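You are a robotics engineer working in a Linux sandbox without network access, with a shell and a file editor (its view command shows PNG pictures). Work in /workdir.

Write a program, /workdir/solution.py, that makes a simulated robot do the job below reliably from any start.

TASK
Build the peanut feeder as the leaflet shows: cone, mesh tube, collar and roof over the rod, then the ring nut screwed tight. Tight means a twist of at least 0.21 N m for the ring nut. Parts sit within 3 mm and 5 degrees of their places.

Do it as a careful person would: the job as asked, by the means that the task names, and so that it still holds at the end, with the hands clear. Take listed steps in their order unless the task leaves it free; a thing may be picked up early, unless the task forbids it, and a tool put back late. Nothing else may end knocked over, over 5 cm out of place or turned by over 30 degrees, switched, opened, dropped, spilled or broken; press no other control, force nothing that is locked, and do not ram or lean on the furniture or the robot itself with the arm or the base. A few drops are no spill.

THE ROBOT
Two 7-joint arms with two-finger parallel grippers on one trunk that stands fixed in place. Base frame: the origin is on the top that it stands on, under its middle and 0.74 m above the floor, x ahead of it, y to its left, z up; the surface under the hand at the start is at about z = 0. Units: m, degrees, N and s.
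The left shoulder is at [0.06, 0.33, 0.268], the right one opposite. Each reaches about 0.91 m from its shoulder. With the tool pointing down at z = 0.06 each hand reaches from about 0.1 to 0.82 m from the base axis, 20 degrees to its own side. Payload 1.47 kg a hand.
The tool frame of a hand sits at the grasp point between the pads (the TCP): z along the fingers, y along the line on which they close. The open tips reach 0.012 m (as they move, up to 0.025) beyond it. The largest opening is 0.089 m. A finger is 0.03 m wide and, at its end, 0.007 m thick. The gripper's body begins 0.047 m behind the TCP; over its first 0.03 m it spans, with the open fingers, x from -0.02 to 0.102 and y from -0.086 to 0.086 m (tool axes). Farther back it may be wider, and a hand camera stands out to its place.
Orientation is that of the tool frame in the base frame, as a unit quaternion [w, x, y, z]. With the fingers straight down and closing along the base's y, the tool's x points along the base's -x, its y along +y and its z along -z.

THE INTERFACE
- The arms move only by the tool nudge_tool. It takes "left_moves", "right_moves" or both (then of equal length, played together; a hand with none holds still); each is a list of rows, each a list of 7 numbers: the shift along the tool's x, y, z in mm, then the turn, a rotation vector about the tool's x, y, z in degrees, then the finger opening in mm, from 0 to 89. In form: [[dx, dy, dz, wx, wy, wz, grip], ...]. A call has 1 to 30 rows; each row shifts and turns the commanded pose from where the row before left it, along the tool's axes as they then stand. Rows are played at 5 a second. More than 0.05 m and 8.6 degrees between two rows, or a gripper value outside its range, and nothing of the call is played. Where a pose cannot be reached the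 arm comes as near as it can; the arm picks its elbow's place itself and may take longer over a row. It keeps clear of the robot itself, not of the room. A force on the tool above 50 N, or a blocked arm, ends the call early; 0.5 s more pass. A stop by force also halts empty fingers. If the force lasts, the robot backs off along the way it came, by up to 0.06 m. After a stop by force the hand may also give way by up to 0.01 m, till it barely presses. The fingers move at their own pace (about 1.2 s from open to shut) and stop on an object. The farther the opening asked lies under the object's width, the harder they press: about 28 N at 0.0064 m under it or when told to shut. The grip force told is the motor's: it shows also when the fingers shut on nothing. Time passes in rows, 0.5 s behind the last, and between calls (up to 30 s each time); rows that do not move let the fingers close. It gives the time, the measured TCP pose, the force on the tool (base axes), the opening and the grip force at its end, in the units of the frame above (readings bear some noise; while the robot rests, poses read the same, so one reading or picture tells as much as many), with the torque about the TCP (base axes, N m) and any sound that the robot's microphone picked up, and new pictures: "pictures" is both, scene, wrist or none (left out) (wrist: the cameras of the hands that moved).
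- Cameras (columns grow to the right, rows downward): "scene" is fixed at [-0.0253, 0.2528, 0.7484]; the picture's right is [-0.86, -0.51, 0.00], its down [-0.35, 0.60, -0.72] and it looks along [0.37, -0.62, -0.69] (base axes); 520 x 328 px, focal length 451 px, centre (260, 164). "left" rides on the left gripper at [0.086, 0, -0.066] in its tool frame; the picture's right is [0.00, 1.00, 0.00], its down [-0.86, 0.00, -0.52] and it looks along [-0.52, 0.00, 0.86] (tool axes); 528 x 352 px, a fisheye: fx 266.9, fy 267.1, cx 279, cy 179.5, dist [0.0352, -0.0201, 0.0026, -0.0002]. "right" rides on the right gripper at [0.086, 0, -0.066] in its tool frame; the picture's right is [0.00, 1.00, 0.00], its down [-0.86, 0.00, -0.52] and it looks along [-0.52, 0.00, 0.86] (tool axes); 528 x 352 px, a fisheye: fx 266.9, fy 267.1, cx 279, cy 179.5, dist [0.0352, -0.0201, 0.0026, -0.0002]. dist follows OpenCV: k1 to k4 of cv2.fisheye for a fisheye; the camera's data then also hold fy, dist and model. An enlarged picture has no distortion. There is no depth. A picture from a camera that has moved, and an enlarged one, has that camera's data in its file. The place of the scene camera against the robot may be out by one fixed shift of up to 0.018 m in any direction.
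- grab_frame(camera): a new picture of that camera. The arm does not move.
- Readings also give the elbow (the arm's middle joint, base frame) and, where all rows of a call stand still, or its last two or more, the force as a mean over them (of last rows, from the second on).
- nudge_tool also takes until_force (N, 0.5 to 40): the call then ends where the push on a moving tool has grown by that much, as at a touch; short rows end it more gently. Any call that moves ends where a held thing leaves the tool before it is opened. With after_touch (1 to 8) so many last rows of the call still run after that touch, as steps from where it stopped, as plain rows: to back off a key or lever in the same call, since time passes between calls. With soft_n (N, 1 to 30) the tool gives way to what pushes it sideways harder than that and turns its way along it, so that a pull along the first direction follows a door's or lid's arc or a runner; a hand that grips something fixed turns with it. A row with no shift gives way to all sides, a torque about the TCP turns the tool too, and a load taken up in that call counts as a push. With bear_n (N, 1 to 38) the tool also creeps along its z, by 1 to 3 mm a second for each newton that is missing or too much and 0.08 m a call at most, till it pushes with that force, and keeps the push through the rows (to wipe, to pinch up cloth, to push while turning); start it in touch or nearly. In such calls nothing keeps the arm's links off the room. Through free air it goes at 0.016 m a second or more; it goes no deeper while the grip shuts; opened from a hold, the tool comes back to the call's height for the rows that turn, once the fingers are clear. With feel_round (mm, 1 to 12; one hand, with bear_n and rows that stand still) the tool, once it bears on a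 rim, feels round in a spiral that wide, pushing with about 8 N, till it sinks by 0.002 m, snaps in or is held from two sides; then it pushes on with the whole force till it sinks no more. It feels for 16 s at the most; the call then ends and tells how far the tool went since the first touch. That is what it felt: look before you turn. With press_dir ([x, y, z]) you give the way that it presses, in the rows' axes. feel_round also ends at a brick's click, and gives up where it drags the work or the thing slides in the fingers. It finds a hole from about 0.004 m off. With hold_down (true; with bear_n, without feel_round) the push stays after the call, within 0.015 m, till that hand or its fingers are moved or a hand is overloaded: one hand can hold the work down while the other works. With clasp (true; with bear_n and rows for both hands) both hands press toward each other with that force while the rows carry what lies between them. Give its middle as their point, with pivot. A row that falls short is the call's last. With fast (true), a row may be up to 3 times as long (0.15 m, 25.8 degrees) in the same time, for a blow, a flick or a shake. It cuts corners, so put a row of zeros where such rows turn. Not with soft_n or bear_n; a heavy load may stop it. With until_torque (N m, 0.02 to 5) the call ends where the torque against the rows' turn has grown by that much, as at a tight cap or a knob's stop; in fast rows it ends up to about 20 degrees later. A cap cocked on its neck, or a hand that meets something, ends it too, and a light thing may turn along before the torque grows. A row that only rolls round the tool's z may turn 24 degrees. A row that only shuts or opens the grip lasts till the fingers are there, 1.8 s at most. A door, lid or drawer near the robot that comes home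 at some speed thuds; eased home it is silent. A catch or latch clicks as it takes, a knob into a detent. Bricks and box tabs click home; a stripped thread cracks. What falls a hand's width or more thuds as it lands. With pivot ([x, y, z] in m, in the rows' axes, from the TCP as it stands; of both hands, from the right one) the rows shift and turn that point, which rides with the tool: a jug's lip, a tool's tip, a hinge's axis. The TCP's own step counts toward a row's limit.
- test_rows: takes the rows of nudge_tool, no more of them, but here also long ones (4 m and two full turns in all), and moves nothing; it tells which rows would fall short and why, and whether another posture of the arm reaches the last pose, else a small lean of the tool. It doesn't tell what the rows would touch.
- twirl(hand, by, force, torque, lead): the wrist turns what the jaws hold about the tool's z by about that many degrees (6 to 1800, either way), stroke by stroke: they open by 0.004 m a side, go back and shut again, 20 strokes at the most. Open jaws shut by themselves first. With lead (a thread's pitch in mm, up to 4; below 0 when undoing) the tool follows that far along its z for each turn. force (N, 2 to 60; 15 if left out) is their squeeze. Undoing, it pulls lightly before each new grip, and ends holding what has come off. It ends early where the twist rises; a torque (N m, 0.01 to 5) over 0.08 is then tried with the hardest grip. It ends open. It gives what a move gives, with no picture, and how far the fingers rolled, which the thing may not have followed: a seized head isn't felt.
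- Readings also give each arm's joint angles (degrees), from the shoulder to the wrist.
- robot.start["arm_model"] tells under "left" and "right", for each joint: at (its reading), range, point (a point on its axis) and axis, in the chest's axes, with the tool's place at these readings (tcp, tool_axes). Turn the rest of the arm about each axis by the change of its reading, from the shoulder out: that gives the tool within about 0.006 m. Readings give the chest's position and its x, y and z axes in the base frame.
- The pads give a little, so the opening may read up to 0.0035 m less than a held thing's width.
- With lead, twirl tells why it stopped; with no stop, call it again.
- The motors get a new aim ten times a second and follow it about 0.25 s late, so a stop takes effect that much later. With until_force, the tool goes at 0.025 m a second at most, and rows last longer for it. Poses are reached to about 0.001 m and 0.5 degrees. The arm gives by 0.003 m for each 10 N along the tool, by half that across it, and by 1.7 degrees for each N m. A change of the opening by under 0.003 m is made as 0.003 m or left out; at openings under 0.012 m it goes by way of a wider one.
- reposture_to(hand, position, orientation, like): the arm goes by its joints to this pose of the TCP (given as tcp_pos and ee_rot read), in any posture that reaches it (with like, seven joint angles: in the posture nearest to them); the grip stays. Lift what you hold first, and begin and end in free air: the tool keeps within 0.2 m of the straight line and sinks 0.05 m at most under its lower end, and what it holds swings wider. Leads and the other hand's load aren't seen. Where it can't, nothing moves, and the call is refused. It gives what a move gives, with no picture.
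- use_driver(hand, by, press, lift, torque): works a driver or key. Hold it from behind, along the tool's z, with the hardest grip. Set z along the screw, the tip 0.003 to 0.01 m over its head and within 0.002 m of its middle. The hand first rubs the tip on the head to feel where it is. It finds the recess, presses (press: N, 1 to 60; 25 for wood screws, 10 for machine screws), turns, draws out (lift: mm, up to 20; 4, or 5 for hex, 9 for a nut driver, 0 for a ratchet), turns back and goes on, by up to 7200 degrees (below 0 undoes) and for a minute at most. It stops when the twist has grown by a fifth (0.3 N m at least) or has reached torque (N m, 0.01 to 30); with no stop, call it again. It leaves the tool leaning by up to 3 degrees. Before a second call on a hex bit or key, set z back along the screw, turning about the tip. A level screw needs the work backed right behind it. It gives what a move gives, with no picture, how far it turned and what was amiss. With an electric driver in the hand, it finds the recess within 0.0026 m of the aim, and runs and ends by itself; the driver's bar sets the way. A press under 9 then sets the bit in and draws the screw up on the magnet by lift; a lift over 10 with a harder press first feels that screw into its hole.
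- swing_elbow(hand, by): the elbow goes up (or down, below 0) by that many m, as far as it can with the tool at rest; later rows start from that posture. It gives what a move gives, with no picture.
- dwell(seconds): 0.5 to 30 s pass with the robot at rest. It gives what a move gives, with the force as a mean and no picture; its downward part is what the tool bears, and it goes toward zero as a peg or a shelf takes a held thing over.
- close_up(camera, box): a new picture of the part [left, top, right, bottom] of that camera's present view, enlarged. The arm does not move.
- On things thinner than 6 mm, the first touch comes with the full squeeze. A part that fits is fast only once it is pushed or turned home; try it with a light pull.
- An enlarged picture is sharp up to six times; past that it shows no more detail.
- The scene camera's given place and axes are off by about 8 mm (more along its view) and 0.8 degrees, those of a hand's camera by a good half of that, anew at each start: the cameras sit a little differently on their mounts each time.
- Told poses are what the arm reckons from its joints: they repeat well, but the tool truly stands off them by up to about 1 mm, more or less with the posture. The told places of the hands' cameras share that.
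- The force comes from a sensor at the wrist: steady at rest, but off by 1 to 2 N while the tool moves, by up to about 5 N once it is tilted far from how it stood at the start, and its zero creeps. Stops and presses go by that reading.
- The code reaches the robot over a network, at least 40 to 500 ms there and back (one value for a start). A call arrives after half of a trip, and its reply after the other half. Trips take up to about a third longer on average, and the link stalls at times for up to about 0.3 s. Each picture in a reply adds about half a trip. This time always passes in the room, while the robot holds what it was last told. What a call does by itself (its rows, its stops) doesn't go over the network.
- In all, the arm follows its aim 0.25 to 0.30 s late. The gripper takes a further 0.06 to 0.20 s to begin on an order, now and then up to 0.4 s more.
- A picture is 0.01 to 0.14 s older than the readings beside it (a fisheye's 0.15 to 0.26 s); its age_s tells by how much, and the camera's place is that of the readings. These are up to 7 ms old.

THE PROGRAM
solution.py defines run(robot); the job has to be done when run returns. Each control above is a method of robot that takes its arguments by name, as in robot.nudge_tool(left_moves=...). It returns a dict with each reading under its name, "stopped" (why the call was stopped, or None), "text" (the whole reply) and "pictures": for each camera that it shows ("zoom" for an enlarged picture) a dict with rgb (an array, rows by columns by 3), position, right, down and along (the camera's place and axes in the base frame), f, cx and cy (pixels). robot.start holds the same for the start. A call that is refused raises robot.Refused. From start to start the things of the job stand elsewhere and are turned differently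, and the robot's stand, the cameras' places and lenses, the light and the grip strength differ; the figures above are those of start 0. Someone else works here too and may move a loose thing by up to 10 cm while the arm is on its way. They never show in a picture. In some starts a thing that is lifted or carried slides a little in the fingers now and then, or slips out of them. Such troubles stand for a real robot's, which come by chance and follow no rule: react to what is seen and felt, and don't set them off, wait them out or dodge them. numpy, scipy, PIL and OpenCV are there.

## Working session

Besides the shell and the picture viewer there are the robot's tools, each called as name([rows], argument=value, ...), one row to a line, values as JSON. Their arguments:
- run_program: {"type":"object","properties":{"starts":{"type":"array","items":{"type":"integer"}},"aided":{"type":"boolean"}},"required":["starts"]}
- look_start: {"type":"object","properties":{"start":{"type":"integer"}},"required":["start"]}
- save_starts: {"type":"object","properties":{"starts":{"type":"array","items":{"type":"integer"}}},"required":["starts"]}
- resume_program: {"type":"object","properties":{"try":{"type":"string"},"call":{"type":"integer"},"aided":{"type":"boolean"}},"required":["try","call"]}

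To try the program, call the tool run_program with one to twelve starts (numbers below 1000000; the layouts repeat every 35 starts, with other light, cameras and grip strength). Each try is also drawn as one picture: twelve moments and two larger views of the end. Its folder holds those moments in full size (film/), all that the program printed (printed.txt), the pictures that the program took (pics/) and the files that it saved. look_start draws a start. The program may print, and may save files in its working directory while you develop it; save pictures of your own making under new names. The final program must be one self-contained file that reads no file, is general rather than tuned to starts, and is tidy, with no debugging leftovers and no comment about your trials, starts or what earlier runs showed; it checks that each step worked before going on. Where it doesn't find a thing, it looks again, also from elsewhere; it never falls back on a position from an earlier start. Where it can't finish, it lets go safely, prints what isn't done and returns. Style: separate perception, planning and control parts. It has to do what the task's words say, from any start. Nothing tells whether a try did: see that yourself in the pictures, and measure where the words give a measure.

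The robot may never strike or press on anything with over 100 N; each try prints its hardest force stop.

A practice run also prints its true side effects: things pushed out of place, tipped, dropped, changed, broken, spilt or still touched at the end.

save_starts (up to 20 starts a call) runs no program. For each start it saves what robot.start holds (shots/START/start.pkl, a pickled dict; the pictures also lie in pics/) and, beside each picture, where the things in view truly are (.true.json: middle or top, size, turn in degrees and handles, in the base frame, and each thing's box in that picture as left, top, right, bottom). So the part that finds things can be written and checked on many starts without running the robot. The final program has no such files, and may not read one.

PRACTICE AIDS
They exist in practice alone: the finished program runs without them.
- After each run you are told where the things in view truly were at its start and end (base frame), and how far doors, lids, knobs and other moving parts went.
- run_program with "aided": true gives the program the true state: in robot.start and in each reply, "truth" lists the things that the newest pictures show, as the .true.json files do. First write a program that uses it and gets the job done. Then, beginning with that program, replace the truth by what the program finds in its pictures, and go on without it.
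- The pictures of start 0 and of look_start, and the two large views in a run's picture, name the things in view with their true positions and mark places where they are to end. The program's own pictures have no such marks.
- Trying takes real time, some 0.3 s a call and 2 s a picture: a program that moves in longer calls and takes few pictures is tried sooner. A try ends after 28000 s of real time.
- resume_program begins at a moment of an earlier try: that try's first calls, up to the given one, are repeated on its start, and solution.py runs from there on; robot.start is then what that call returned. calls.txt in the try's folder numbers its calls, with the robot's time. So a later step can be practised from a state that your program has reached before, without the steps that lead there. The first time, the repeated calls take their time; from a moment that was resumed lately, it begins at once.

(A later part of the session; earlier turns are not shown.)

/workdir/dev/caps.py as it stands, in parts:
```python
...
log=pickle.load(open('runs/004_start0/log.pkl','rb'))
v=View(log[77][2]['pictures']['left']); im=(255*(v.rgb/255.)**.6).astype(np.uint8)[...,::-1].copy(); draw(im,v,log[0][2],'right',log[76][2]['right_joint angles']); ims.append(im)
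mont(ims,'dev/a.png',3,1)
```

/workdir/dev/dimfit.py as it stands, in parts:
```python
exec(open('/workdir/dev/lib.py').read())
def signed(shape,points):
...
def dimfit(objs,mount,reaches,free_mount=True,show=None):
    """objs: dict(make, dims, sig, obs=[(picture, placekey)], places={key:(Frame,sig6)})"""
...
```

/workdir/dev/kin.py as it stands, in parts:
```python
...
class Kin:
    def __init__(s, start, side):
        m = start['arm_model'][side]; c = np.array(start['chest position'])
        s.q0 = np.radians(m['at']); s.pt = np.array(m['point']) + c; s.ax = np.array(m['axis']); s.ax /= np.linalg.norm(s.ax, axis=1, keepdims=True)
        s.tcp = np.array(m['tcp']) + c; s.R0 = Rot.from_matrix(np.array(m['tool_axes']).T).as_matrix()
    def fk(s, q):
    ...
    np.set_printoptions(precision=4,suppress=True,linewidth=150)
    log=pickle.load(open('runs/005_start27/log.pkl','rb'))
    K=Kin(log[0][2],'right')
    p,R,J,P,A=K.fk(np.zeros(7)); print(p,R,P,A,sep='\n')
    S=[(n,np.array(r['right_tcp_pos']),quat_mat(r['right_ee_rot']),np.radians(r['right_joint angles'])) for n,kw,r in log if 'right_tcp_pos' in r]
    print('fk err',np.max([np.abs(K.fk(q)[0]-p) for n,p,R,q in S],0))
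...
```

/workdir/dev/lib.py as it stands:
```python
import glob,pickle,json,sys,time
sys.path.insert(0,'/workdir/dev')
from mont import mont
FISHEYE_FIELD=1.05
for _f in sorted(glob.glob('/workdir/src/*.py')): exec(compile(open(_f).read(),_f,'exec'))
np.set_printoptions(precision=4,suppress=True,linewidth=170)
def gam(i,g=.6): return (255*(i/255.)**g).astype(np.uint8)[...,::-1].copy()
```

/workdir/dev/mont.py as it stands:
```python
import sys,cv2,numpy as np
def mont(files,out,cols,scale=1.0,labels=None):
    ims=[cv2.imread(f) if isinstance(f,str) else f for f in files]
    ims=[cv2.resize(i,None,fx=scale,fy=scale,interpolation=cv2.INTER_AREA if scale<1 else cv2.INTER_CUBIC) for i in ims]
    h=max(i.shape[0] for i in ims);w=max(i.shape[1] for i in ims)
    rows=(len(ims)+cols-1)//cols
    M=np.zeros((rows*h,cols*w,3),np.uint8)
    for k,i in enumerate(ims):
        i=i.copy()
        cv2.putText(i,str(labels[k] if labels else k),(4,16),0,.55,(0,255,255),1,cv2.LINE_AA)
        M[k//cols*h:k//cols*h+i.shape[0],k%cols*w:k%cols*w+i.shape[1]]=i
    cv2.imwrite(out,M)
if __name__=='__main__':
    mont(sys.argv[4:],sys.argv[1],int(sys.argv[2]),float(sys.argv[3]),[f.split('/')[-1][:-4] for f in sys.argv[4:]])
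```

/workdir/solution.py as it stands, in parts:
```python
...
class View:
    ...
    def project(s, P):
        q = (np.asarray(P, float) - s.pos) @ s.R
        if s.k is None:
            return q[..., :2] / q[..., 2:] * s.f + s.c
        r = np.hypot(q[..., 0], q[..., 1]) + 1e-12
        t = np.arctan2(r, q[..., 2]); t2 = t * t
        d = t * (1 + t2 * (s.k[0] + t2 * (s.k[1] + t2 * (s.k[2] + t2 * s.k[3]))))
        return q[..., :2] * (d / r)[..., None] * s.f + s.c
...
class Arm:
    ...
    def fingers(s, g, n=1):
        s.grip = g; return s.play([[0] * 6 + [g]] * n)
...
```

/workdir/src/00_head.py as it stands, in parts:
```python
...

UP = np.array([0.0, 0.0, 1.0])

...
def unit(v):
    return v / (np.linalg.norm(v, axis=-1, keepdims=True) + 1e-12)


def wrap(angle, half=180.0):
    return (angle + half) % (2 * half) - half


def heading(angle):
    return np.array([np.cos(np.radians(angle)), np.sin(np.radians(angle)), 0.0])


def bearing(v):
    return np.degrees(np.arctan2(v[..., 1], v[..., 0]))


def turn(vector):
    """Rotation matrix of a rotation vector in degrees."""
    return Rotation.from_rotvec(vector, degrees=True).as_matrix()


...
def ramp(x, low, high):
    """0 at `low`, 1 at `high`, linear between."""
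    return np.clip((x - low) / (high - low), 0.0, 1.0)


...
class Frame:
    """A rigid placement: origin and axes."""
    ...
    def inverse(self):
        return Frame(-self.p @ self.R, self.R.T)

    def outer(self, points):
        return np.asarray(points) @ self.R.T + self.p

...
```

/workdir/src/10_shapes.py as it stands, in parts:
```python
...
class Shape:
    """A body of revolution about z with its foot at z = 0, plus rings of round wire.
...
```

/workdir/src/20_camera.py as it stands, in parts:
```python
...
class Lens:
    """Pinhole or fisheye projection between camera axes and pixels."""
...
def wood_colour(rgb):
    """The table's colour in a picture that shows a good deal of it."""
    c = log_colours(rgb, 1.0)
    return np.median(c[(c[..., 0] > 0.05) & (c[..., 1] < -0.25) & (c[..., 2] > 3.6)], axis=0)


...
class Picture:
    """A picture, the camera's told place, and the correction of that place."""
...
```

View /workdir/dev/a.png

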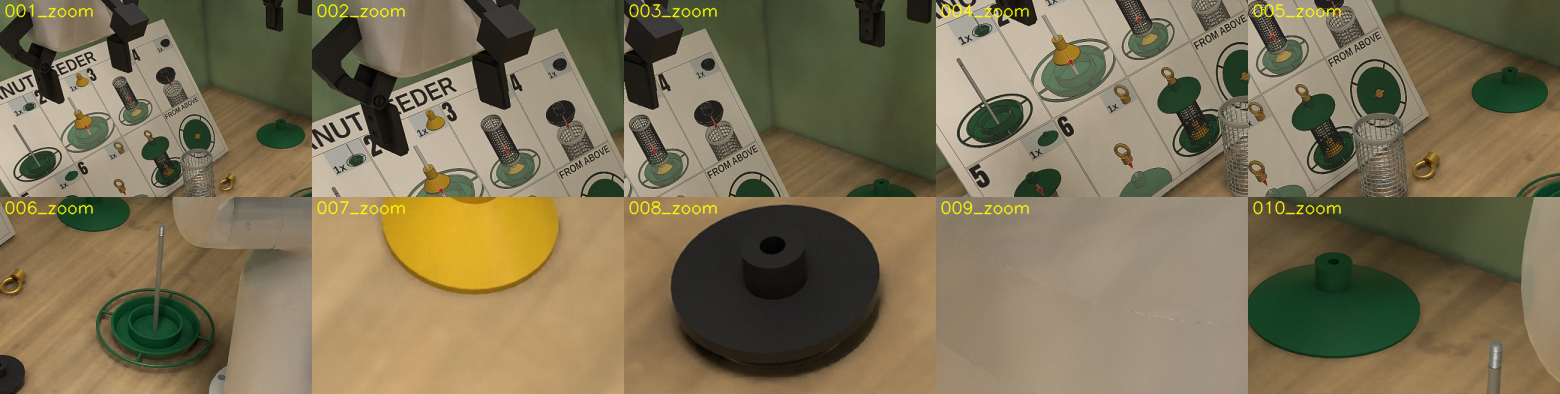

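```bash
cd /workdir && cat > src/50_arm.py <<'E'


# ----------------------------------------------------------------------------------------------
# Planning: the arm
#
# A pose is [x, y, z, yaw, lean]: the grasp point, the side on which the camera stands, and how
# far the hand leans over to that side. The fingers always close along a level line.
# ----------------------------------------------------------------------------------------------

def tool_axes(yaw, lean):
    yaw, lean = np.broadcast_arrays(np.radians(yaw), np.radians(lean))
    side = np.stack([np.cos(yaw), np.sin(yaw), 0 * yaw], axis=-1)
    c, s = np.cos(lean)[..., None], np.sin(lean)[..., None]
    return np.stack([c * side - s * UP, np.cross(side, UP), -s * side - c * UP], axis=-1)


def tool_frame(pose):
    return Frame(np.array(pose[:3]), tool_axes(pose[3], pose[4]))


def pose_with(tool_point, at, yaw, lean):
    """The pose(s) in which a point given in tool axes lies at `at`."""
    p = at - (tool_axes(yaw, lean) @ np.asarray(tool_point)[..., None])[..., 0]
    return np.concatenate([p, np.stack(np.broadcast_arrays(yaw, lean, p[..., 0])[:2], axis=-1)], axis=-1)


def raised(pose, by):
    return pose + np.multiply.outer(by, [0, 0, 1, 0, 0])


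def finger_reach(opening):
    """How far the fingertips stand beyond the grasp point; the fingers swing on an arc."""
    return np.interp(opening, [0.0, 0.018, 0.032, 0.056, 0.075, 0.089], [0.025, 0.0245, 0.0235, 0.0205, 0.0165, 0.012])


def hand_spheres(opening):
    """Spheres (x, y, z, radius) in tool axes that cover the hand; the pads come first."""
    half, tip = opening / 2, finger_reach(opening)
    pads = [(x, side * (half + 0.004), tip - back, 0.004)
            for side in (-1, 1) for x in (-0.011, 0.0, 0.011) for back in (0.004, 0.02, 0.036)]
    links = [(0, side * (half + out), z, r) for side in (-1, 1)
             for out, z, r in ((0.014, tip - 0.042, 0.014), (0.028, -0.05, 0.018))]
    body = [(0, y, -0.068, 0.022) for y in (-0.032, 0, 0.032)]
    body += [(0, -0.018, -0.095, 0.036), (0, 0.018, -0.095, 0.036), (0, 0, -0.13, 0.042),
             (-0.044, 0, -0.095, 0.02), (-0.044, 0, -0.115, 0.02),
             (0.092, 0, -0.087, 0.022), (0.068, 0, -0.112, 0.02)]
    return np.array(pads + links + body)


PAD_SPHERES = 18

# Each link as a chain of points with a radius: the right arm with all joints at zero, from its foot.
LINKS = [
    (1, 0.050, [(0, 0, 0.268), (0, 0.08, 0.268)]),
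    (2, 0.045, [(0, 0.08, 0.3), (0, 0.08, 0.37), (0, 0, 0.39), (0, 0, 0.47)]),
    (3, 0.048, [(0, 0, 0.47), (0.0525, 0, 0.561)]),
    (4, 0.045, [(0.0525, 0, 0.561), (0.0525, -0.085, 0.561), (-0.025, -0.085, 0.65), (-0.025, 0, 0.66),
                (-0.025, 0, 0.74)]),
    (5, 0.034, [(-0.025, 0, 0.74), (-0.025, -0.075, 0.82), (-0.025, -0.075, 0.9035)]),
    (6, 0.044, [(-0.025, -0.06, 0.9035), (-0.025, 0, 0.9035), (-0.101, 0, 0.88), (-0.101, 0, 0.98)]),
]


class ArmModel:
    """Kinematics of one arm, for many postures at once (joint angles in radians)."""

    def __init__(self, start, side):
        model, chest = start["arm_model"][side], np.array(start["chest position"])
        self.limits = np.radians(model["range"])
        self.points, self.axes = model["point"] + chest, unit(np.array(model["axis"], float))
        self.tool = Frame(model["tcp"] + chest, Rotation.from_matrix(np.transpose(model["tool_axes"])).as_matrix())
        R, t = (a[0] for a in self.links(-np.radians([model["at"]])))
        self.points = np.einsum("jab,jb->ja", R[:7], self.points) + t[:7]
        self.axes = np.einsum("jab,jb->ja", R[:7], self.axes)
        self.tool = Frame(t[7], R[7]) @ self.tool
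        self.foot = self.points[0] * [1, 1, 0]
        self.shoulder_height = self.points[1, 2]
        spheres = [(link, radius, *p) for link, radius, chain in LINKS for a, b in zip(chain, chain[1:])
                   for p in np.linspace(a, b, int(np.linalg.norm(np.subtract(a, b)) / 0.04) + 2)]
        spheres = np.unique(np.round(spheres, 4), axis=0)
        self.sphere_links, self.sphere_radii = spheres[:, 0].astype(int), spheres[:, 1]
        self.sphere_middles = spheres[:, 2:] + self.foot

    def links(self, q):
        """Rotation and shift of each link from where it is with all joints at zero."""
        R, t = [np.tile(np.eye(3), (len(q), 1, 1))], [np.zeros((len(q), 3))]
        for point, axis, angle in zip(self.points, self.axes, q.T):
            K = np.cross(np.eye(3), axis)
            joint = np.eye(3) + np.multiply.outer(np.sin(angle), K) + np.multiply.outer(1 - np.cos(angle), K @ K)
            t.append(t[-1] + (R[-1] @ (point - joint @ point)[..., None])[..., 0])
            R.append(R[-1] @ joint)
        return np.stack(R, axis=1), np.stack(t, axis=1)

    def follow(self, q, poses, rounds=3):
        """The least joint motion that takes the tool to the poses, and by how much it falls short."""
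        wanted = tool_axes(poses[:, 3], poses[:, 4])
        for _ in range(rounds):
            R, t = self.links(q)
            p = R[:, 7] @ self.tool.p + t[:, 7]
            twist = 0.5 * np.cross(R[:, 7] @ self.tool.R, wanted, axis=1).sum(axis=2)
            error = np.hstack([poses[:, :3] - p, twist])
            axes = np.einsum("njab,jb->nja", R[:, :7], self.axes)
            arms = p[:, None] - np.einsum("njab,jb->nja", R[:, :7], self.points) - t[:, :7]
            Jt = np.concatenate([np.cross(axes, arms), axes], axis=2)
            step = Jt @ np.linalg.solve(Jt.transpose(0, 2, 1) @ Jt + 2e-5 * np.eye(6), error[..., None])
            q = q + np.clip(step[..., 0], -0.4, 0.4)
        return q, np.linalg.norm(error * [1, 1, 1, 0.2, 0.2, 0.2], axis=1)

    def joint_room(self, q):
        """Degrees left to the nearest joint limit."""
        return np.degrees(np.minimum(q - self.limits[:, 0], self.limits[:, 1] - q).min(axis=1))

    def spheres(self, q):
        R, t = self.links(q)
        return np.einsum("nsab,sb->nsa", R[:, self.sphere_links], self.sphere_middles) + t[:, self.sphere_links]

    def polar(self, poses):
        out = np.array(poses, float)
        offset = out[..., :3] - self.foot
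        out[..., 0], out[..., 1] = np.hypot(offset[..., 0], offset[..., 1]), bearing(offset)
        return out

    def cartesian(self, polar):
        out = np.array(polar, float)
        angle = np.radians(polar[..., 1])
        out[..., 0] = self.foot[0] + polar[..., 0] * np.cos(angle)
        out[..., 1] = self.foot[1] + polar[..., 0] * np.sin(angle)
        return out

    def between(self, a, b, share):
        """Poses on the way from `a` to `b` that swings round the arm's foot."""
        return self.cartesian((1 - share) * self.polar(a) + share * self.polar(b))
E
cat > dev/t_arm.py <<'E'
exec(open('/workdir/dev/lib.py').read())
log=pickle.load(open('runs/005_start27/log.pkl','rb'))
A=ArmModel(log[0][2],'right'); print(A.points,A.axes,A.tool,len(A.sphere_radii))
q=np.radians([log[0][2]['right_joint angles']]); p=np.r_[log[0][2]['right_tcp_pos'],-180,0]
t=time.time()
Q=np.repeat(q,200,0);P=np.tile(p,(200,1))
for i in range(20): Q,e=A.follow(Q,P)
print(time.time()-t,np.degrees(Q[0]-q[0]),e[0])
t=time.time()
for i in range(20): S=A.spheres(Q)
print(time.time()-t)
E
python3 dev/t_arm.py
```

```text
[[ 0.06   -0.3301  0.2679]
 [ 0.06   -0.3301  0.2679]
 [ 0.06   -0.3301  0.5609]
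 [ 0.1125 -0.3301  0.5609]
 [ 0.0349 -0.3301  0.9034]
 [ 0.0349 -0.3301  0.9034]
 [-0.0411 -0.3301  1.0005]] [[ 0.      0.      1.    ]
 [ 0.      1.      0.    ]
 [ 0.0001 -0.      1.    ]
 [-0.0001  1.     -0.    ]
 [ 0.      0.      1.    ]
 [-0.0001  1.     -0.    ]
 [ 0.0001 -0.      1.    ]] Frame(p=array([-0.0411, -0.3301,  1.1503]), R=array([[-1.    ,  0.0001,  0.0001],
       [-0.0001, -1.    , -0.    ],
       [ 0.0001, -0.    ,  1.    ]])) 43
0.05860400199890137 [-0.0248 -0.0965 -0.0495  0.0945  0.0036 -0.0367 -0.0957] 3.1713960318565866e-16
0.014811992645263672
```

```bash
cd /workdir && cat > src/15_parts.py <<'E'


DISH = Shape("dish", "green", [(49, 0), (54, 14)], [((0, 0, 11), (0, 0, 1), 70.5, 2)])
ROD = Shape("rod", "steel", [(3, 0), (3, 157), (2, 158)])
CONE = Shape("cone", "yellow", [(23, 0), (23, 2), (8, 21), (8, 33)])
TUBE = Shape("mesh tube", "steel", [(28, 0), (28, 110)])
COLLAR = Shape("collar", "black", [(25, 0), (25, 7), (29, 7), (29, 11), (8.5, 11), (8.5, 24)])
ROOF = Shape("roof", "green", [(56, 0), (56, 1.5), (12, 20), (12, 36)])
NUT = Shape("ring nut", "brass", [(9, 0), (9, 12)], [((0, 0, 24), (0, 1, 0), 13.5, 2.5)])
E
cat > src/55_room.py <<'E'


# ----------------------------------------------------------------------------------------------
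# Planning: what is in the way
# ----------------------------------------------------------------------------------------------

def segment_distance(points, a, b):
    a, b = np.asarray(a, float), np.asarray(b, float)
    share = np.clip((points - a) @ (b - a) / ((b - a) @ (b - a)), 0, 1)
    return np.linalg.norm(points - a - share[..., None] * (b - a), axis=-1)


def cylinder_distance(points, foot, radius, height):
    out = np.hypot(points[..., 0] - foot[0], points[..., 1] - foot[1]) - radius
    above = points[..., 2] - height
    return np.hypot(np.maximum(out, 0), np.maximum(above, 0)) + np.minimum(np.maximum(out, above), 0)


@dataclass
class Leaflet:
    """A standing leaflet: `foot` is the middle of its lower edge, with x pointing into it."""
    foot: Frame
    half_width: float
    HEIGHT, SLOPE = 0.27, np.radians(25)

    def distance(self, points):
        x, y, z = np.moveaxis(self.foot.inner(points), -1, 0)
        gaps = np.stack([z * np.sin(self.SLOPE) - x * np.cos(self.SLOPE), np.abs(y) - self.half_width, z - self.HEIGHT])
        return np.linalg.norm(np.maximum(gaps, 0), axis=0) + np.minimum(gaps.max(axis=0), 0)


@dataclass
class Room:
    """The walls, the leaflets, and the places of the parts that are not in the hand."""
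    right_wall: float
    front_wall: float
    leaflets: list = field(default_factory=list)
    places: dict = field(default_factory=dict)

    def furniture_distance(self, points):
        x, y = points[..., 0], points[..., 1]
        door_frame = 0.04 * ramp(x, 0.0, -0.06)
        distances = [y - self.right_wall - door_frame, self.front_wall - x,
                     segment_distance(points, (-0.01, 0, 0), (-0.2, 0, 0.7)) - 0.06]
        return np.min(distances + [leaflet.distance(points) for leaflet in self.leaflets], axis=0)

    def parts_distance(self, points, ignoring=()):
        distance = np.full(points.shape[:-1], 1.0)
        for shape, place in self.places.items():
            if shape in ignoring:
                continue
            if shape is DISH:
                distance = np.minimum(distance, cylinder_distance(points, place.p, 0.004, ROD.height))
            ends = place.outer([[0, 0, 0], [0, 0, shape.height]])
            rim = shape.radius * np.sin(np.radians(place.tilt))
            radius = max(shape.radius, np.hypot(np.linalg.norm((ends[1] - ends[0])[:2]) / 2, 0.6 * rim))
            distance = np.minimum(distance, cylinder_distance(points, ends.mean(axis=0), radius, ends[:, 2].max() + rim))
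        return distance


@dataclass
class Load:
    """What the hand is like on a stretch: its opening, and what it holds and where (in tool axes)."""
    opening: float
    shape: Shape = None
    seat: Frame = None

    def spheres(self):
        if self.shape is None:
            return np.zeros((0, 4))
        size = min(self.shape.radius, self.shape.height / 2)
        middles = [(self.shape.radius - size) * heading(angle) + z * UP for angle in range(0, 360, 45)
                   for z in np.linspace(size, self.shape.height - size, 3)]
        middles = self.seat.outer(np.unique(np.round(middles, 4), axis=0))
        return np.column_stack([middles, np.full(len(middles), 1.15 * size)])


class Planner:
    """Chooses ways for the whole arm by playing many candidates on its model."""

    def __init__(self, arm, room):
        self.arm, self.room = arm, room

    def slacks(self, q, poses, load, ignoring=()):
        """For each posture, the room to spare on several counts (below 0: too tight)."""
        arm, room = self.arm, self.room
        local = np.vstack([hand_spheres(load.opening), load.spheres()])
        hand = np.einsum("nab,sb->nsa", tool_axes(poses[:, 3], poses[:, 4]), local[:, :3]) + poses[:, None, :3]
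        links = arm.spheres(q)
        outer, inner = arm.sphere_links >= 5, arm.sphere_links <= 2
        front = np.concatenate([hand, links[:, outer]], axis=1)
        radii = np.concatenate([local[:, 3], arm.sphere_radii[outer]])
        body = np.ones(len(radii), bool)
        body[:PAD_SPHERES] = body[len(local) - len(load.spheres()):len(local)] = False
        column = np.minimum(cylinder_distance(front, arm.foot, 0.048, arm.shoulder_height),
                            cylinder_distance(front, arm.foot, 0.066, 0.012))
        upper_arm = np.linalg.norm(front[:, PAD_SPHERES:, None] - links[:, None, inner], axis=-1)
        upper_arm -= radii[PAD_SPHERES:, None] + arm.sphere_radii[inner]
        return {
            "arm and furniture": (room.furniture_distance(links) - arm.sphere_radii).min(axis=1) - 0.01,
            "hand and furniture": (room.furniture_distance(hand) - local[:, 3]).min(axis=1) - 0.005,
            "hand and parts": 2 * ((room.parts_distance(front, ignoring) - radii).min(axis=1) - 0.003),
            "hand and table": 3 * ((front[:, body, 2] - radii[body]).min(axis=1) - 0.002),
            "hand and column": (column - radii).min(axis=1) - 0.005,
            "hand and upper arm": upper_arm.min(axis=(1, 2)),
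            "joints": 0.003 * (arm.joint_room(q) - 3),
        }

    def play(self, q, ways, load, ignoring=()):
        """Follow ways (candidate, corner, pose) from `q`: the end postures and the least slack on each."""
        q = np.array(np.broadcast_to(q, (len(ways), 7)))
        least = np.full(len(ways), np.inf)
        for a, b in zip(ways.transpose(1, 0, 2), ways.transpose(1, 0, 2)[1:]):
            size = np.abs(self.arm.polar(b) - self.arm.polar(a)) / [0.05, 15, 0.05, 18, 15]
            steps = np.maximum(np.ceil(size.max(axis=1)), 1)
            for step in range(1, int(steps.max()) + 1):
                i = np.flatnonzero((step <= steps) & (least > -0.03))
                if len(i):
                    poses = self.arm.between(a[i], b[i], step / steps[i, None])
                    q[i], short = self.arm.follow(q[i], poses)
                    slack = np.min(list(self.slacks(q[i], poses, load, ignoring).values()), axis=0)
                    least[i] = np.minimum(least[i], np.where(short < 0.004, slack, -1.0))
        return q, least
E
cat > src/70_hand.py <<'E'


# ----------------------------------------------------------------------------------------------
# Control
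# ----------------------------------------------------------------------------------------------

class Hand:
    """One arm's readings and moves."""

    def __init__(self, robot, side, arm):
        self.robot, self.side, self.arm = robot, side, arm
        self.pose = np.array([0, 0, 0, -180.0 if side == "right" else 180.0, 0])
        self.note(robot.start)
        self.asked_opening = min(self.opening, 0.089)

    def note(self, reply):
        def read(name):
            return np.array(reply[f"{self.side}_{name}"], float)

        self.reply = reply
        self.frame = Frame(read("tcp_pos"), Rotation.from_quat(np.roll(read("ee_rot"), -1)).as_matrix())
        R = self.frame.R
        yaw = self.pose[3] + wrap(bearing(R[:, 1]) + 90 - self.pose[3])
        self.pose = np.array([*self.frame.p, yaw, np.degrees(np.arctan2(-R[2, 0], -R[2, 2]))])
        self.q = np.radians(read("joint angles"))
        self.force, self.torque = read("contact_force"), read("ft_torque")
        self.opening = float(read("grip_width"))
        return reply["stopped"]

    def rows(self, poses):
        rows, last = [], self.frame
        for frame in map(tool_frame, poses):
            step = last.inverse() @ frame
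            spin = Rotation.from_matrix(step.R).as_rotvec(degrees=True)
            rows.append([*(1000 * step.p).tolist(), *spin.tolist(), 1000 * float(self.asked_opening)])
            last = frame
        return rows

    def send(self, rows, **options):
        return self.note(self.robot.nudge_tool(**{f"{self.side}_moves": rows}, **options))

    def follow(self, poses, **options):
        """Go through the poses; returns why the arm stopped early, or None."""
        for first in range(0, len(poses), 30):
            some = poses[first:first + 30]
            rows = self.rows(some)
            self.pose[3] = some[len(some) // 2][3]
            stopped = self.send(rows, **options)
            if stopped:
                return stopped
        return None

    def steps(self, corners, shift=0.035, spin=7.0):
        """Poses from here through the corners, swinging round the arm's foot."""
        poses = [self.pose]
        for corner in corners:
            fine = self.arm.between(poses[-1], corner, np.linspace(0, 1, 21)[:, None])
            change = np.abs(np.diff(fine, axis=0)).max(axis=0) * 20
            count = int(max(np.linalg.norm(change[:3]) / shift, np.linalg.norm(change[3:]) / spin)) + 1
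            poses += list(self.arm.between(poses[-1], corner, np.arange(1, count + 1)[:, None] / count))
        return poses[1:]

    def line(self, pose, shift=0.03, **options):
        """Go straight to a pose nearby."""
        change = pose - self.pose
        count = int(max(np.linalg.norm(change[:3]) / shift, np.linalg.norm(change[3:]) / 7.0)) + 1
        return self.follow(np.linspace(self.pose, pose, count + 1)[1:], **options)

    def set_fingers(self, opening):
        self.asked_opening = opening
        self.send([[0.0] * 6 + [1000 * float(opening)]])
E
cat > dev/x.py <<'E'

# ---------------- dev helpers
import pickle
np.set_printoptions(precision=4,suppress=True,linewidth=170)
NAMES={'feeder dish':DISH,'feeder cone':CONE,'mesh tube':TUBE,'tube collar':COLLAR,'feeder roof':ROOF,'ring nut':NUT}
class Logged:
    def __init__(s, robot):
        s._r = robot; s.start = robot.start; s.Refused = robot.Refused; s.log = [('start', {}, robot.start)]
    def __getattr__(s, name):
        def call(**kw):
            r = getattr(s._r, name)(**kw); s.log.append((name, kw, r)); return r
        return call
    def save(s):
        pickle.dump(s.log, open('log.pkl', 'wb'))
def tell(h,tag=''):
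    print(f'[{len(h.robot.log)-1}]',tag,'p',(h.pose*[1000,1000,1000,1,1]).round(1).tolist(),'F',h.force.tolist(),'T',h.torque.tolist(),'w',h.opening,h.reply[h.side+'_finger_force'],'|',(h.reply['stopped'] or '')[:110], [l for l in h.reply['text'].split('\n') if ':' not in l or l.startswith('sound')])
def truth(r,show=()):
    T={NAMES.get(t['name'],t['name']):t for t in r.get('truth',[])}
    for s in show:
        if s in T: print('   truth',s.name,T[s]['centre'],'yaw',T[s]['yaw'],'tilt',T[s]['tilt'])
        else: print('   truth',s.name,'not seen')
    return T
CAM=Frame(np.array([.0865,0,-.0663]),Rotation.from_matrix(np.array([[0,-.8553,-.5183],[1,0,0],[0,-.5183,.8553]])).as_matrix())
def xzoom(h,P,size,show=()):
    lens=Lens(dict(f=266.9,fy=267.1,cx=279,cy=179.5,model='fisheye',dist=[0.0352,-0.0201,0.0026,-0.0002],rgb=np.zeros((352,528,3))))
    q=(h.frame@CAM).inner(P); uv=lens.project(q); k=size/np.linalg.norm(q)*267/2
    r=h.robot.close_up(camera=h.side,box=[int(max(0,uv[0]-k)),int(max(0,uv[1]-k)),int(min(528,uv[0]+k)),int(min(352,uv[1]+k))])
    print(f'[{len(h.robot.log)-1}] zoom'); return truth(r,show)
def run(robot):
    robot = Logged(robot)
    try:
        main(robot)
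    finally:
        robot.save()
E
cat > dev/mk.sh <<'E'
#!/bin/bash
# experiment build: src (without task) + helpers + experiment
cd /workdir; cat src/[0-7]*.py dev/x.py $1 > solution.py; python3 -c "import solution"
E
chmod +x dev/mk.sh
sed -i 's/^UP = np.array(\[0.0, 0.0, 1.0\])/UP = np.array([0.0, 0.0, 1.0])\nFISHEYE_FIELD = 1.05/' src/00_head.py
cat > dev/e3.py <<'E'
def main(robot):
    A=ArmModel(robot.start,'right'); h=Hand(robot,'right',A); l=Hand(robot,'left',ArmModel(robot.start,'left'))
    l.line(np.array([.35,.38,.36,200,0])); tell(l,'left')
    dish=np.array([.391,-.22,0]); cone=np.array([.22,-.138,0])
    P=lambda *a:np.array(a,float)
    # fingertip heights
    h.follow(h.steps([P(.36,-.40,.26,-120,0),P(.30,-.36,.26,-90,0)])); tell(h)
    h.follow(h.steps([P(.31,-.56,.22,-120,0)])); tell(h)
    for w in (0,.018,.032,.056):
        h.set_fingers(w); h.line(P(.31,-.56,.032,-120,0)); h.line(P(.31,-.56,.012,-120,0),shift=.001,until_force=3); tell(h,f'touch {w}')
        h.line(raised(h.pose,.01))
    h.set_fingers(.045)
    h.follow(h.steps([P(.31,-.56,.22,-120,0),P(.33,-.3,.24,-20,0),P(.3,-.1,.24,60,35)]))
    g=pose_with([-.004,0,.017],cone+[0,0,.030],60,35)
    back=lambda p,d:p-np.r_[tool_axes(p[3],p[4])[:,2]*d,0,0]
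    h.line(back(g,.12)); tell(h); xzoom(h,cone+[0,0,.016],.08,[CONE])
    h.line(back(g,.04)); tell(h); xzoom(h,cone+[0,0,.016],.08,[CONE])
    robot.grab_frame(camera='right')
E
dev/mk.sh dev/e3.py
```

```text
(no output)
```

look_start(start=10)

```text
time: 0.0
left_tcp_pos: [0.4601, -0.0459, 0.2225]
left_ee_rot: [0.0, 0.0, 1.0, 0.0]
left_contact_force: [0.0, 0.0, 0.0]
left_ft_torque: [0.0, 0.0, 0.0]
left_grip_width: 0.0887
left_finger_force: 0.2
left_joint angles: [33.0, 15.7, 11.6, 98.4, -3.4, 66.3, -134.5]
left_elbow: [0.1619, 0.2512, 0.5361]
right_tcp_pos: [0.4, -0.501, 0.2917]
right_ee_rot: [0.001, 0.0, 1.0, -0.001]
right_contact_force: [0.0, 0.0, 0.0]
right_ft_torque: [0.0, 0.0, 0.0]
right_grip_width: 0.0887
right_finger_force: 0.1
right_joint angles: [-62.2, -22.5, 30.1, 125.4, 11.5, 74.5, 142.8]
right_elbow: [0.0511, -0.256, 0.556]
chest position: [-0.0, -0.0002, 0.2679]
chest axes: [[1.0, 0.0, 0.0], [0.0, 1.0, 0.0], [0.0, 0.0, 1.0]]
pictures: runs/006_start10/pics/000_scene.png, runs/006_start10/pics/000_right.png, runs/006_start10/pics/000_left.png
```

```bash
cd /workdir && rm -f dev/a.png; python3 dev/mont.py dev/a.png 2 1 runs/006_start10/pics/000_scene.png runs/006_start10/pics/000_right.png
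```

```text
(no output)
```

View /workdir/dev/a.png

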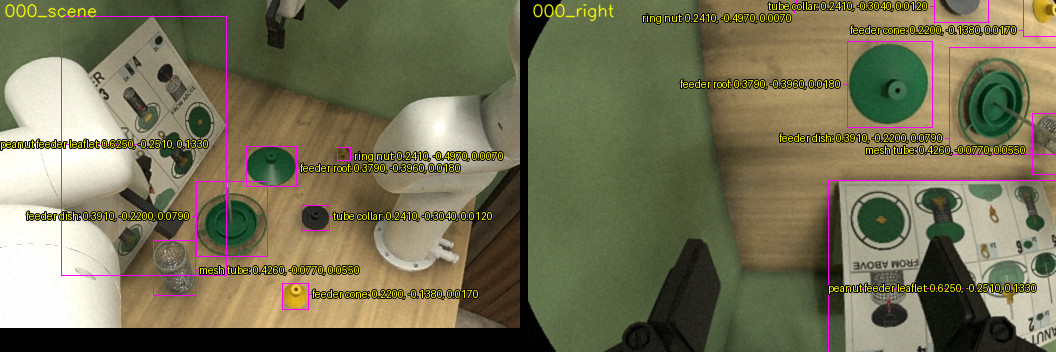

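```bash
cd /workdir && cat >> src/55_room.py <<'E'

    def rate(self, stretches, load, ignoring=()):
        """The least slack on each stretch of corners, begun in the arm's plainest posture."""
        first = self.arm.polar(stretches[:, 0])
        stretches = stretches.copy()
        stretches[..., 3] -= (first[:, 3] - first[:, 1] - wrap(first[:, 3] - first[:, 1]))[:, None]
        q, rest = self.arm.at_rest(first[:, 1])
        for share in np.linspace(0, 1, 9)[1:]:
            q, _ = self.arm.follow(q, self.arm.between(rest, stretches[:, 0], share), rounds=2)
        return self.play(q, np.concatenate([stretches[:, :1], stretches], axis=1), load, ignoring)[1]

    def ways(self, start, goal, load):
        """Candidate corners from `start` to `goal` that pass above everything on the table."""
        a, b = self.arm.polar(start), self.arm.polar(goal)
        b[3] = b[1] + wrap(b[3] - b[1])
        yaws = [b[3]] if abs(b[3] - b[1]) < 150 else [b[3], b[3] - 360 * np.sign(b[3] - b[1])]
        for yaw, radius, extra, timing in itertools.product(yaws, (None, 0.24, 0.32, 0.4), (0.0, 0.08), (0, 1, 2)):
            b[3] = yaw
            first, second = a.copy(), b.copy()
            if timing == 1:
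                first[3:] = a[1] + b[3] - b[1], b[4]
            if timing == 2:
                second[3:] = b[1] + a[3] - a[1], a[4]
            for corner in (first, second):
                corner[0] = radius or corner[0]
                corner[2] = max(corner[2], max(load.passing_height(lean) for lean in np.linspace(a[4], b[4], 4)) + extra)
            yield self.arm.cartesian(np.array([a, raised(a, max(load.passing_height(a[4]) - a[2], 0)), first, second, b]))

    def routes(self, q, start, stretches, costs, load, ignoring=()):
        """Safe routes to the beginning of one of the stretches, best first, as (corners, stretch)."""
        costs = costs + tightness(self.rate(stretches, load, ignoring))
        options = [(way, stretches[i] + [0, 0, 0, way[-1, 3] - stretches[i, 0, 3], 0], costs[i])
                   for i in np.argsort(costs)[:8] for way in self.ways(start, stretches[i, 0], load)]
        ways, stretches, costs = map(np.array, zip(*options))
        q, on_way = self.play(q, ways, load)
        _, on_stretch = self.play(q, stretches, load, ignoring)
        change = np.abs(np.diff(ways, axis=1))
        seconds = np.maximum(np.linalg.norm(change[..., :3], axis=-1) / 0.17, np.linalg.norm(change[..., 3:], axis=-1) / 35)
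        costs = costs + tightness(on_way) + tightness(on_stretch) + 0.05 * seconds.sum(axis=1)
        self.debug = (on_way[np.argmin(costs)], on_stretch[np.argmin(costs)])
        return [(ways[i, 1:], stretches[i]) for i in np.argsort(costs) if min(on_way[i], on_stretch[i]) > 0]


def tightness(slack):
    """The cost of having little room to spare."""
    return 4 * ramp(slack, 0.04, 0.0) ** 2 + 100 * np.maximum(-slack, 0) + 10 * (slack <= 0)
E
python3 - <<'E'
import re
p='/workdir/src/55_room.py'; s=open(p).read()
s=s.replace('''        return np.column_stack([middles, np.full(len(middles), 1.15 * size)])
''','''        return np.column_stack([middles, np.full(len(middles), 1.15 * size)])

    def passing_height(self, lean):
        """The height of the grasp point at which hand and load pass above the rod."""
        spheres = np.vstack([hand_spheres(self.opening), self.spheres()])
        return ROD.height + 0.012 - (spheres[:, :3] @ tool_axes(0.0, lean)[2] - spheres[:, 3]).min()
''')
open(p,'w').write(s)
p='/workdir/src/50_arm.py'; s=open(p).read()
s=s.replace('''    def joint_room(self, q):''','''    def at_rest(self, azimuth):
        """Postures with the elbow up and the hand pointing down, and their poses."""
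        q = np.tile(np.radians([0, -10, 0, 120, 0, 70, 0]), (len(azimuth), 1))
        q[:, 0] = np.radians(azimuth)
        R, t = self.links(q)
        return q, np.column_stack([R[:, 7] @ self.tool.p + t[:, 7], azimuth, 0 * azimuth])

    def joint_room(self, q):''')
s=s.replace('''def finger_reach(opening):''','''def drawn_back(pose, by):
    """The pose(s) moved back along the fingers."""
    back = np.array(pose, float)
    back[..., :3] -= np.asarray(by)[..., None] * tool_axes(back[..., 3], back[..., 4])[..., 2]
    return back


def finger_reach(opening):''')
open(p,'w').write(s)
E
cat >> dev/x.py <<'E'
def xroom(T,wall,front):
    room=Room(wall,front)
    for k,t in T.items():
        c=np.array(t['centre'])
        if k is NUT:
            a=heading(t['yaw']-90); 
            room.places[k]=Frame(np.array([c[0],c[1],-.01]))
        elif isinstance(k,Shape): room.places[k]=Frame(c*[1,1,0])
        elif 'leaflet' in k:
            R=turn([0,0,t['yaw']+90]); room.leaflets.append(Leaflet(Frame(c*[1,1,0]-R[:,0]*.0965,R),.21))
    return room
def xtravel(h,pl,stretches,load,ignoring=(),costs=None):
    stretches=np.array(stretches,float)
    r=pl.routes(h.q,h.pose,stretches,np.zeros(len(stretches)) if costs is None else costs,load,ignoring)
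    print('route',len(r),np.round(pl.debug,3))
    if not r: raise SystemExit
    way,st=r[0]; s=h.follow(h.steps(way)); tell(h,'travelled')
    assert not s and np.linalg.norm(h.pose[:3]-st[0,:3])<.005
    return st
YAWS=np.arange(-180,180,15.)
def setup(robot,wall,front,things):
    A=ArmModel(robot.start if 'arm_model' in robot.start else pickle.load(open('/workdir/shots/0/start.pkl','rb')),'right'); h=Hand(robot,'right',A)
    h.pose[3]=np.degrees(h.q[0]+h.q[2]-h.q[6]); h.note(robot.start)
    room=xroom(things,wall,front)
    return h,room,Planner(A,room)
E
cat > dev/e3.py <<'E'
T10={DISH:dict(centre=[.391,-.22,0]),CONE:dict(centre=[.22,-.138,0]),TUBE:dict(centre=[.426,-.077,0]),COLLAR:dict(centre=[.241,-.304,0]),ROOF:dict(centre=[.379,-.396,0]),NUT:dict(centre=[.241,-.497,0],yaw=9),'leaflet':dict(centre=[.625,-.251,0],yaw=-91)}
def main(robot):
    h,room,pl=setup(robot,-.65,.72,T10); l=Hand(robot,'left',ArmModel(robot.start,'left'))
    l.line(np.array([.35,.38,.36,200,0])); tell(l,'left')
    P=lambda *a:np.array(a,float)
    st=xtravel(h,pl,[[P(.35,-.53,.22,y,0),P(.35,-.53,.03,y,0)] for y in YAWS],Load(.056))
    for w in (0,.018,.032,.056):
        h.set_fingers(w); h.line(raised(st[1],.001)); h.line(raised(st[1],-.018),shift=.001,until_force=3); tell(h,f'touch {w}')
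        h.line(raised(h.pose,.01))
    h.set_fingers(.045); h.line(st[0])
    cone=room.places[CONE].p
    g=pose_with([-.004,0,.017],cone+[0,0,.030],YAWS,35)
    st=xtravel(h,pl,np.stack([drawn_back(g,.2),g],1),Load(.045),[CONE])
    xzoom(h,cone+[0,0,.016],.08,[CONE])
    h.line(drawn_back(st[1],.04)); tell(h); xzoom(h,cone+[0,0,.016],.08,[CONE])
    robot.grab_frame(camera='right')
E
dev/mk.sh dev/e3.py
cat > dev/fake.py <<'E'
"""kinematic stand-in for the robot: checks that an experiment runs"""
import sys,pickle,numpy as np,time
sys.path.insert(0,'/workdir')
import solution as S
from scipy.spatial.transform import Rotation
class Fake:
    Refused=RuntimeError
    def __init__(s,start):
        s.start=start; s.r=dict(start); s.A={k:S.ArmModel(start,k) for k in ('left','right')}; s.rows=0
    def nudge_tool(s,**kw):
        r=s.r=dict(s.r)
        for k in s.A:
            if k+'_moves' not in kw: continue
            assert len(kw[k+'_moves'])<=30
            F=S.Frame(np.array(r[k+'_tcp_pos']),Rotation.from_quat(np.roll(r[k+'_ee_rot'],-1)).as_matrix()); q=np.radians([r[k+'_joint angles']])
            for w in kw[k+'_moves']:
                w=np.array(w); s.rows+=1
                assert np.linalg.norm(w[:3])<=50 and (np.linalg.norm(w[3:6])<=8.6 or np.abs(w[3:5]).max()==0),w
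                F=F@S.Frame(w[:3]/1000,S.turn(w[3:6])); R=F.R
                q,e=s.A[k].follow(q,np.array([[*F.p,S.bearing(R[:,1])+90,np.degrees(np.arctan2(-R[2,0],-R[2,2]))]]))
            r[k+'_tcp_pos']=F.p.tolist(); r[k+'_ee_rot']=np.roll(Rotation.from_matrix(F.R).as_quat(),1).tolist(); r[k+'_joint angles']=np.degrees(q[0]).tolist(); r[k+'_grip_width']=w[6]/1000
        return r
    def __getattr__(s,n): return lambda **kw:s.r
if __name__=='__main__':
    import os
    st=pickle.load(open(f'/workdir/shots/{sys.argv[1]}/start.pkl','rb')); os.chdir('/tmp'); t=time.time(); S.run(Fake(st)); print('cpu',time.time()-t)
E
python3 dev/fake.py 10 | cut -c1-150
```

```text
[1] left p [350.0, 380.0, 360.0, 200.0, 0.0] F [0.0, 0.0, 0.0] T [0.0, 0.0, 0.0] w 0.0887 0.2 |  []
route 174 [0.041 0.041]
[2] travelled p [350.0, -530.0, 220.0, -180.0, -0.0] F [0.0, 0.0, 0.0] T [0.0, 0.0, 0.0] w 0.0887 0.1 |  []
[5] touch 0 p [350.0, -530.0, 12.0, -180.0, 0.0] F [0.0, 0.0, 0.0] T [0.0, 0.0, 0.0] w 0.0 0.1 |  []
[9] touch 0.018 p [350.0, -530.0, 12.0, -180.0, 0.0] F [0.0, 0.0, 0.0] T [0.0, 0.0, 0.0] w 0.018 0.1 |  []
[13] touch 0.032 p [350.0, -530.0, 12.0, -180.0, 0.0] F [0.0, 0.0, 0.0] T [0.0, 0.0, 0.0] w 0.032 0.1 |  []
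[17] touch 0.056 p [350.0, -530.0, 12.0, -180.0, 0.0] F [0.0, 0.0, 0.0] T [0.0, 0.0, 0.0] w 0.056 0.1 |  []
route 136 [0.047 0.042]
[21] travelled p [310.3, -228.3, 205.5, -45.0, 35.0] F [0.0, 0.0, 0.0] T [0.0, 0.0, 0.0] w 0.045 0.1 |  []
[22] zoom
   truth cone not seen
[23]  p [245.4, -163.4, 74.4, -45.0, 35.0] F [0.0, 0.0, 0.0] T [0.0, 0.0, 0.0] w 0.045 0.1 |  []
[24] zoom
   truth cone not seen
cpu 0.9901342391967773
```

run_program(starts=[10], aided=true)

```text
start 10: the program ran to its end; ended at 45 s after 25 calls; force stops 0; side effects: none; picture: runs/007_start10/film.png
truly, at the start (base frame, m): feeder dish middle [0.391, -0.22, 0.079], turned -4.0 degrees; feeder cone middle [0.22, -0.138, 0.017], turned 144.0 degrees; mesh tube middle [0.426, -0.077, 0.055], turned 4.0 degrees; tube collar middle [0.241, -0.304, 0.012], turned 40.0 degrees; feeder roof middle [0.379, -0.396, 0.018], turned 88.0 degrees; ring nut middle [0.241, -0.497, 0.007], turned 9.0 degrees; peanut feeder leaflet middle [0.625, -0.251, 0.133], turned -91.0 degrees
truly, at the end (base frame, m): feeder dish middle [0.391, -0.22, 0.079], turned -4.0 degrees; feeder cone middle [0.22, -0.138, 0.017], turned 144.0 degrees; mesh tube middle [0.426, -0.077, 0.055], turned 4.0 degrees; tube collar middle [0.241, -0.304, 0.012], turned 40.0 degrees; feeder roof middle [0.379, -0.396, 0.018], turned 88.0 degrees; ring nut middle [0.241, -0.497, 0.007], turned 9.0 degrees; bending pin middle [0.315, 0.458, 0.028], turned -90.0 degrees; brass roller middle [0.385, 0.486, 0.028], turned -90.0 degrees; brass roller middle [0.45, 0.486, 0.028], turned -90.0 degrees; peanut feeder leaflet middle [0.625, -0.251, 0.133], turned -91.0 degrees; bending jig leaflet middle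 [0.639, 0.35, 0.133], turned -90.0 degrees; wire guide middle [0.36, 0.605, 0.025], turned -90.0 degrees; stop block middle [0.3, 0.605, 0.025], turned -90.0 degrees; bow former middle [0.435, 0.61, 0.028], turned -90.0 degrees
[1] left p [350.0, 379.9, 359.6, 200.1, -0.1] F [0.4, 0.1, 0.2] T [-0.01, 0.05, 0.0] w 0.0887 0.1 |  []
route 174 [0.041 0.041]
[2] travelled p [349.5, -529.9, 219.7, -180.0, 0.1] F [0.1, 0.0, 0.2] T [0.0, 0.01, 0.0] w 0.0887 0.1 |  []
[5] touch 0 p [349.4, -529.8, 24.7, -180.0, -0.5] F [-0.6, 0.2, 0.5] T [-0.02, -0.06, 0.0] w 0.0 20.8 | stopped in row 9 (right hand): the force on the tool changed by as much as was asked; the commanded pose now l []
[9] touch 0.018 p [350.0, -530.4, 25.5, -180.0, 0.2] F [-0.2, 0.0, 0.5] T [0.01, -0.03, 0.0] w 0.0181 0.1 | stopped in row 8 (right hand): the force on the tool changed by as much as was asked; the commanded pose now l []
[13] touch 0.032 p [350.0, -529.9, 25.2, -180.0, -0.1] F [-0.2, -0.1, 0.3] T [0.0, -0.04, 0.0] w 0.0319 0.1 | stopped in row 9 (right hand): the force on the tool changed by as much as was asked; the commanded pose now l []
[17] touch 0.056 p [349.9, -530.7, 22.3, -180.0, -0.3] F [-0.5, 0.3, 1.0] T [0.03, -0.04, 0.01] w 0.056 0.4 | stopped in row 11 (right hand): the force on the tool changed by as much as was asked; the commanded pose now  []
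route 136 [0.047 0.042]
[21] travelled p [309.8, -228.5, 205.4, -45.2, 35.2] F [0.0, 0.1, 0.5] T [-0.04, 0.0, 0.01] w 0.0448 0.1 |  []
[22] zoom
   truth cone [0.22, -0.138, 0.017] yaw 144.0 tilt 0
[23]  p [245.0, -164.3, 74.0, -44.6, 35.0] F [-0.2, -0.1, 0.5] T [-0.03, -0.02, -0.01] w 0.0448 0.0 |  []
[24] zoom
   truth cone [0.22, -0.138, 0.017] yaw 144.0 tilt 0
```

```bash
cd /workdir; ls runs/007_start10/pics; python3 - <<'E'
import pickle
log=pickle.load(open('runs/007_start10/log.pkl','rb'))
print(log[5][2]['text'])
E
rm -f dev/a.png; python3 dev/mont.py dev/a.png 3 .8 runs/007_start10/pics/02*.png
```

```text
000_left.json
000_left.png
000_right.json
000_right.png
000_scene.json
000_scene.png
028_zoom.json
028_zoom.png
030_zoom.json
030_zoom.png
031_right.json
031_right.png
time: 13.5
left_tcp_pos: [0.3502, 0.3795, 0.3595]
left_ee_rot: [-0.002, -0.174, 0.985, -0.001]
left_contact_force: [0.1, -0.1, 0.2]
left_ft_torque: [0.0, 0.02, 0.0]
left_grip_width: 0.0887
left_finger_force: 0.1
left_joint angles: [12.5, -36.8, -14.9, 126.4, -8.7, 89.6, -159.4]
left_elbow: [-0.069, 0.372, 0.5328]
right_tcp_pos: [0.3494, -0.5298, 0.0247]
right_ee_rot: [-0.004, 0.0, 1.0, 0.0]
right_contact_force: [-0.6, 0.2, 0.5]
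right_ft_torque: [-0.02, -0.06, 0.0]
right_grip_width: 0.0
right_finger_force: 20.8
right_joint angles: [-64.8, 4.4, 29.2, 153.1, -5.9, 23.5, 149.8]
right_elbow: [0.112, -0.3809, 0.5572]
right joints allow a turn about the tool's z of: [20.0, -360.0]
chest position: [-0.0, -0.0002, 0.2679]
chest axes: [[1.0, 0.0, 0.0], [0.0, 1.0, 0.0], [0.0, 0.0, 1.0]]
stopped in row 9 (right hand): the force on the tool changed by as much as was asked; the commanded pose now lies on the row's line, as far along as the tool got
```

View /workdir/dev/a.png

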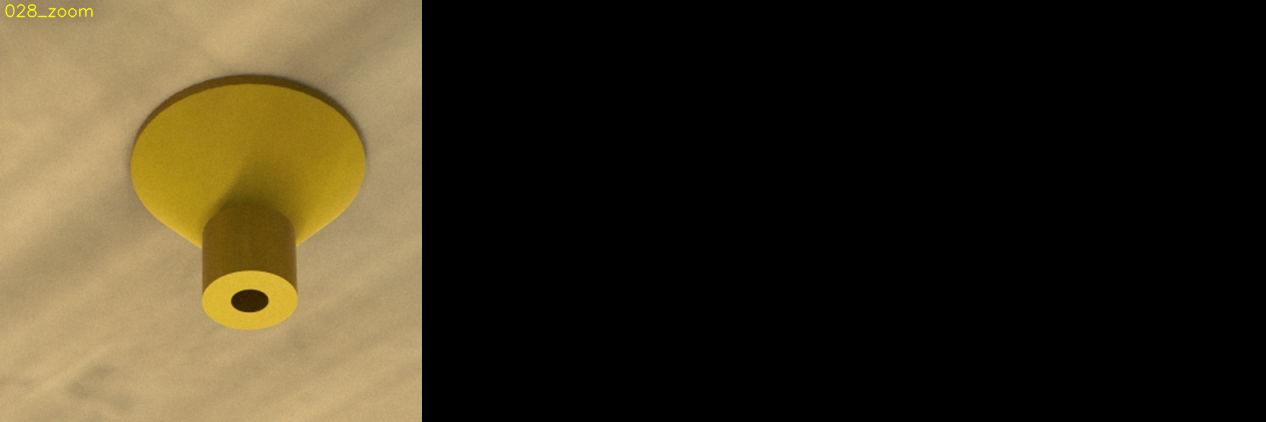

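```bash
cd /workdir && cat > dev/dims1.py <<'E'
exec(open('/workdir/dev/dimfit.py').read())
log=pickle.load(open('runs/007_start10/log.pkl','rb'))
wood=wood_colour(log[0][2]['pictures']['right']['rgb'])
P={i:Picture(log[i][2]['pictures']['zoom'],Frame(np.zeros(3)),wood) for i in (22,24)}
S=[.002,.002,.0003,1e-4,1e-4,1e-4]
at=lambda x,y:{0:(Frame(np.array([x,y,0])),S)}
objs=[dict(make=cone,dims=[23,2,9,18,33],sig=[1e-3]*5,obs=[(P[i],0) for i in (22,24)],places=at(.22,-.138))]
m,_=dimfit(objs,np.zeros(6),[.012,.008,.004])
objs[0]['sig']=[1e-3,1,1,2,1e-3]
m,ims=dimfit(objs,m,[.003,.002,.001])
mont(ims+[gam(log[25][2]['pictures']['right']['rgb'])],'dev/a.png',3,.8)
E
rm -f dev/a.png; python3 dev/dims1.py
```

```text
mount [-0.0025 -0.001   0.0057  0.2483 -0.9952  0.8362] med miss [0.75, 0.9]
cone [23.  2.  9. 18. 33.] [(array([ 0.2203, -0.1377,  0.    ]), np.float64(0.0))]
mount [-0.0028 -0.0008  0.0067  0.3071 -0.9231  0.741 ] med miss [0.38, 0.34]
cone [23.    1.99  8.97 17.87 33.  ] [(array([ 0.2201, -0.1375,  0.    ]), np.float64(0.0))]
```

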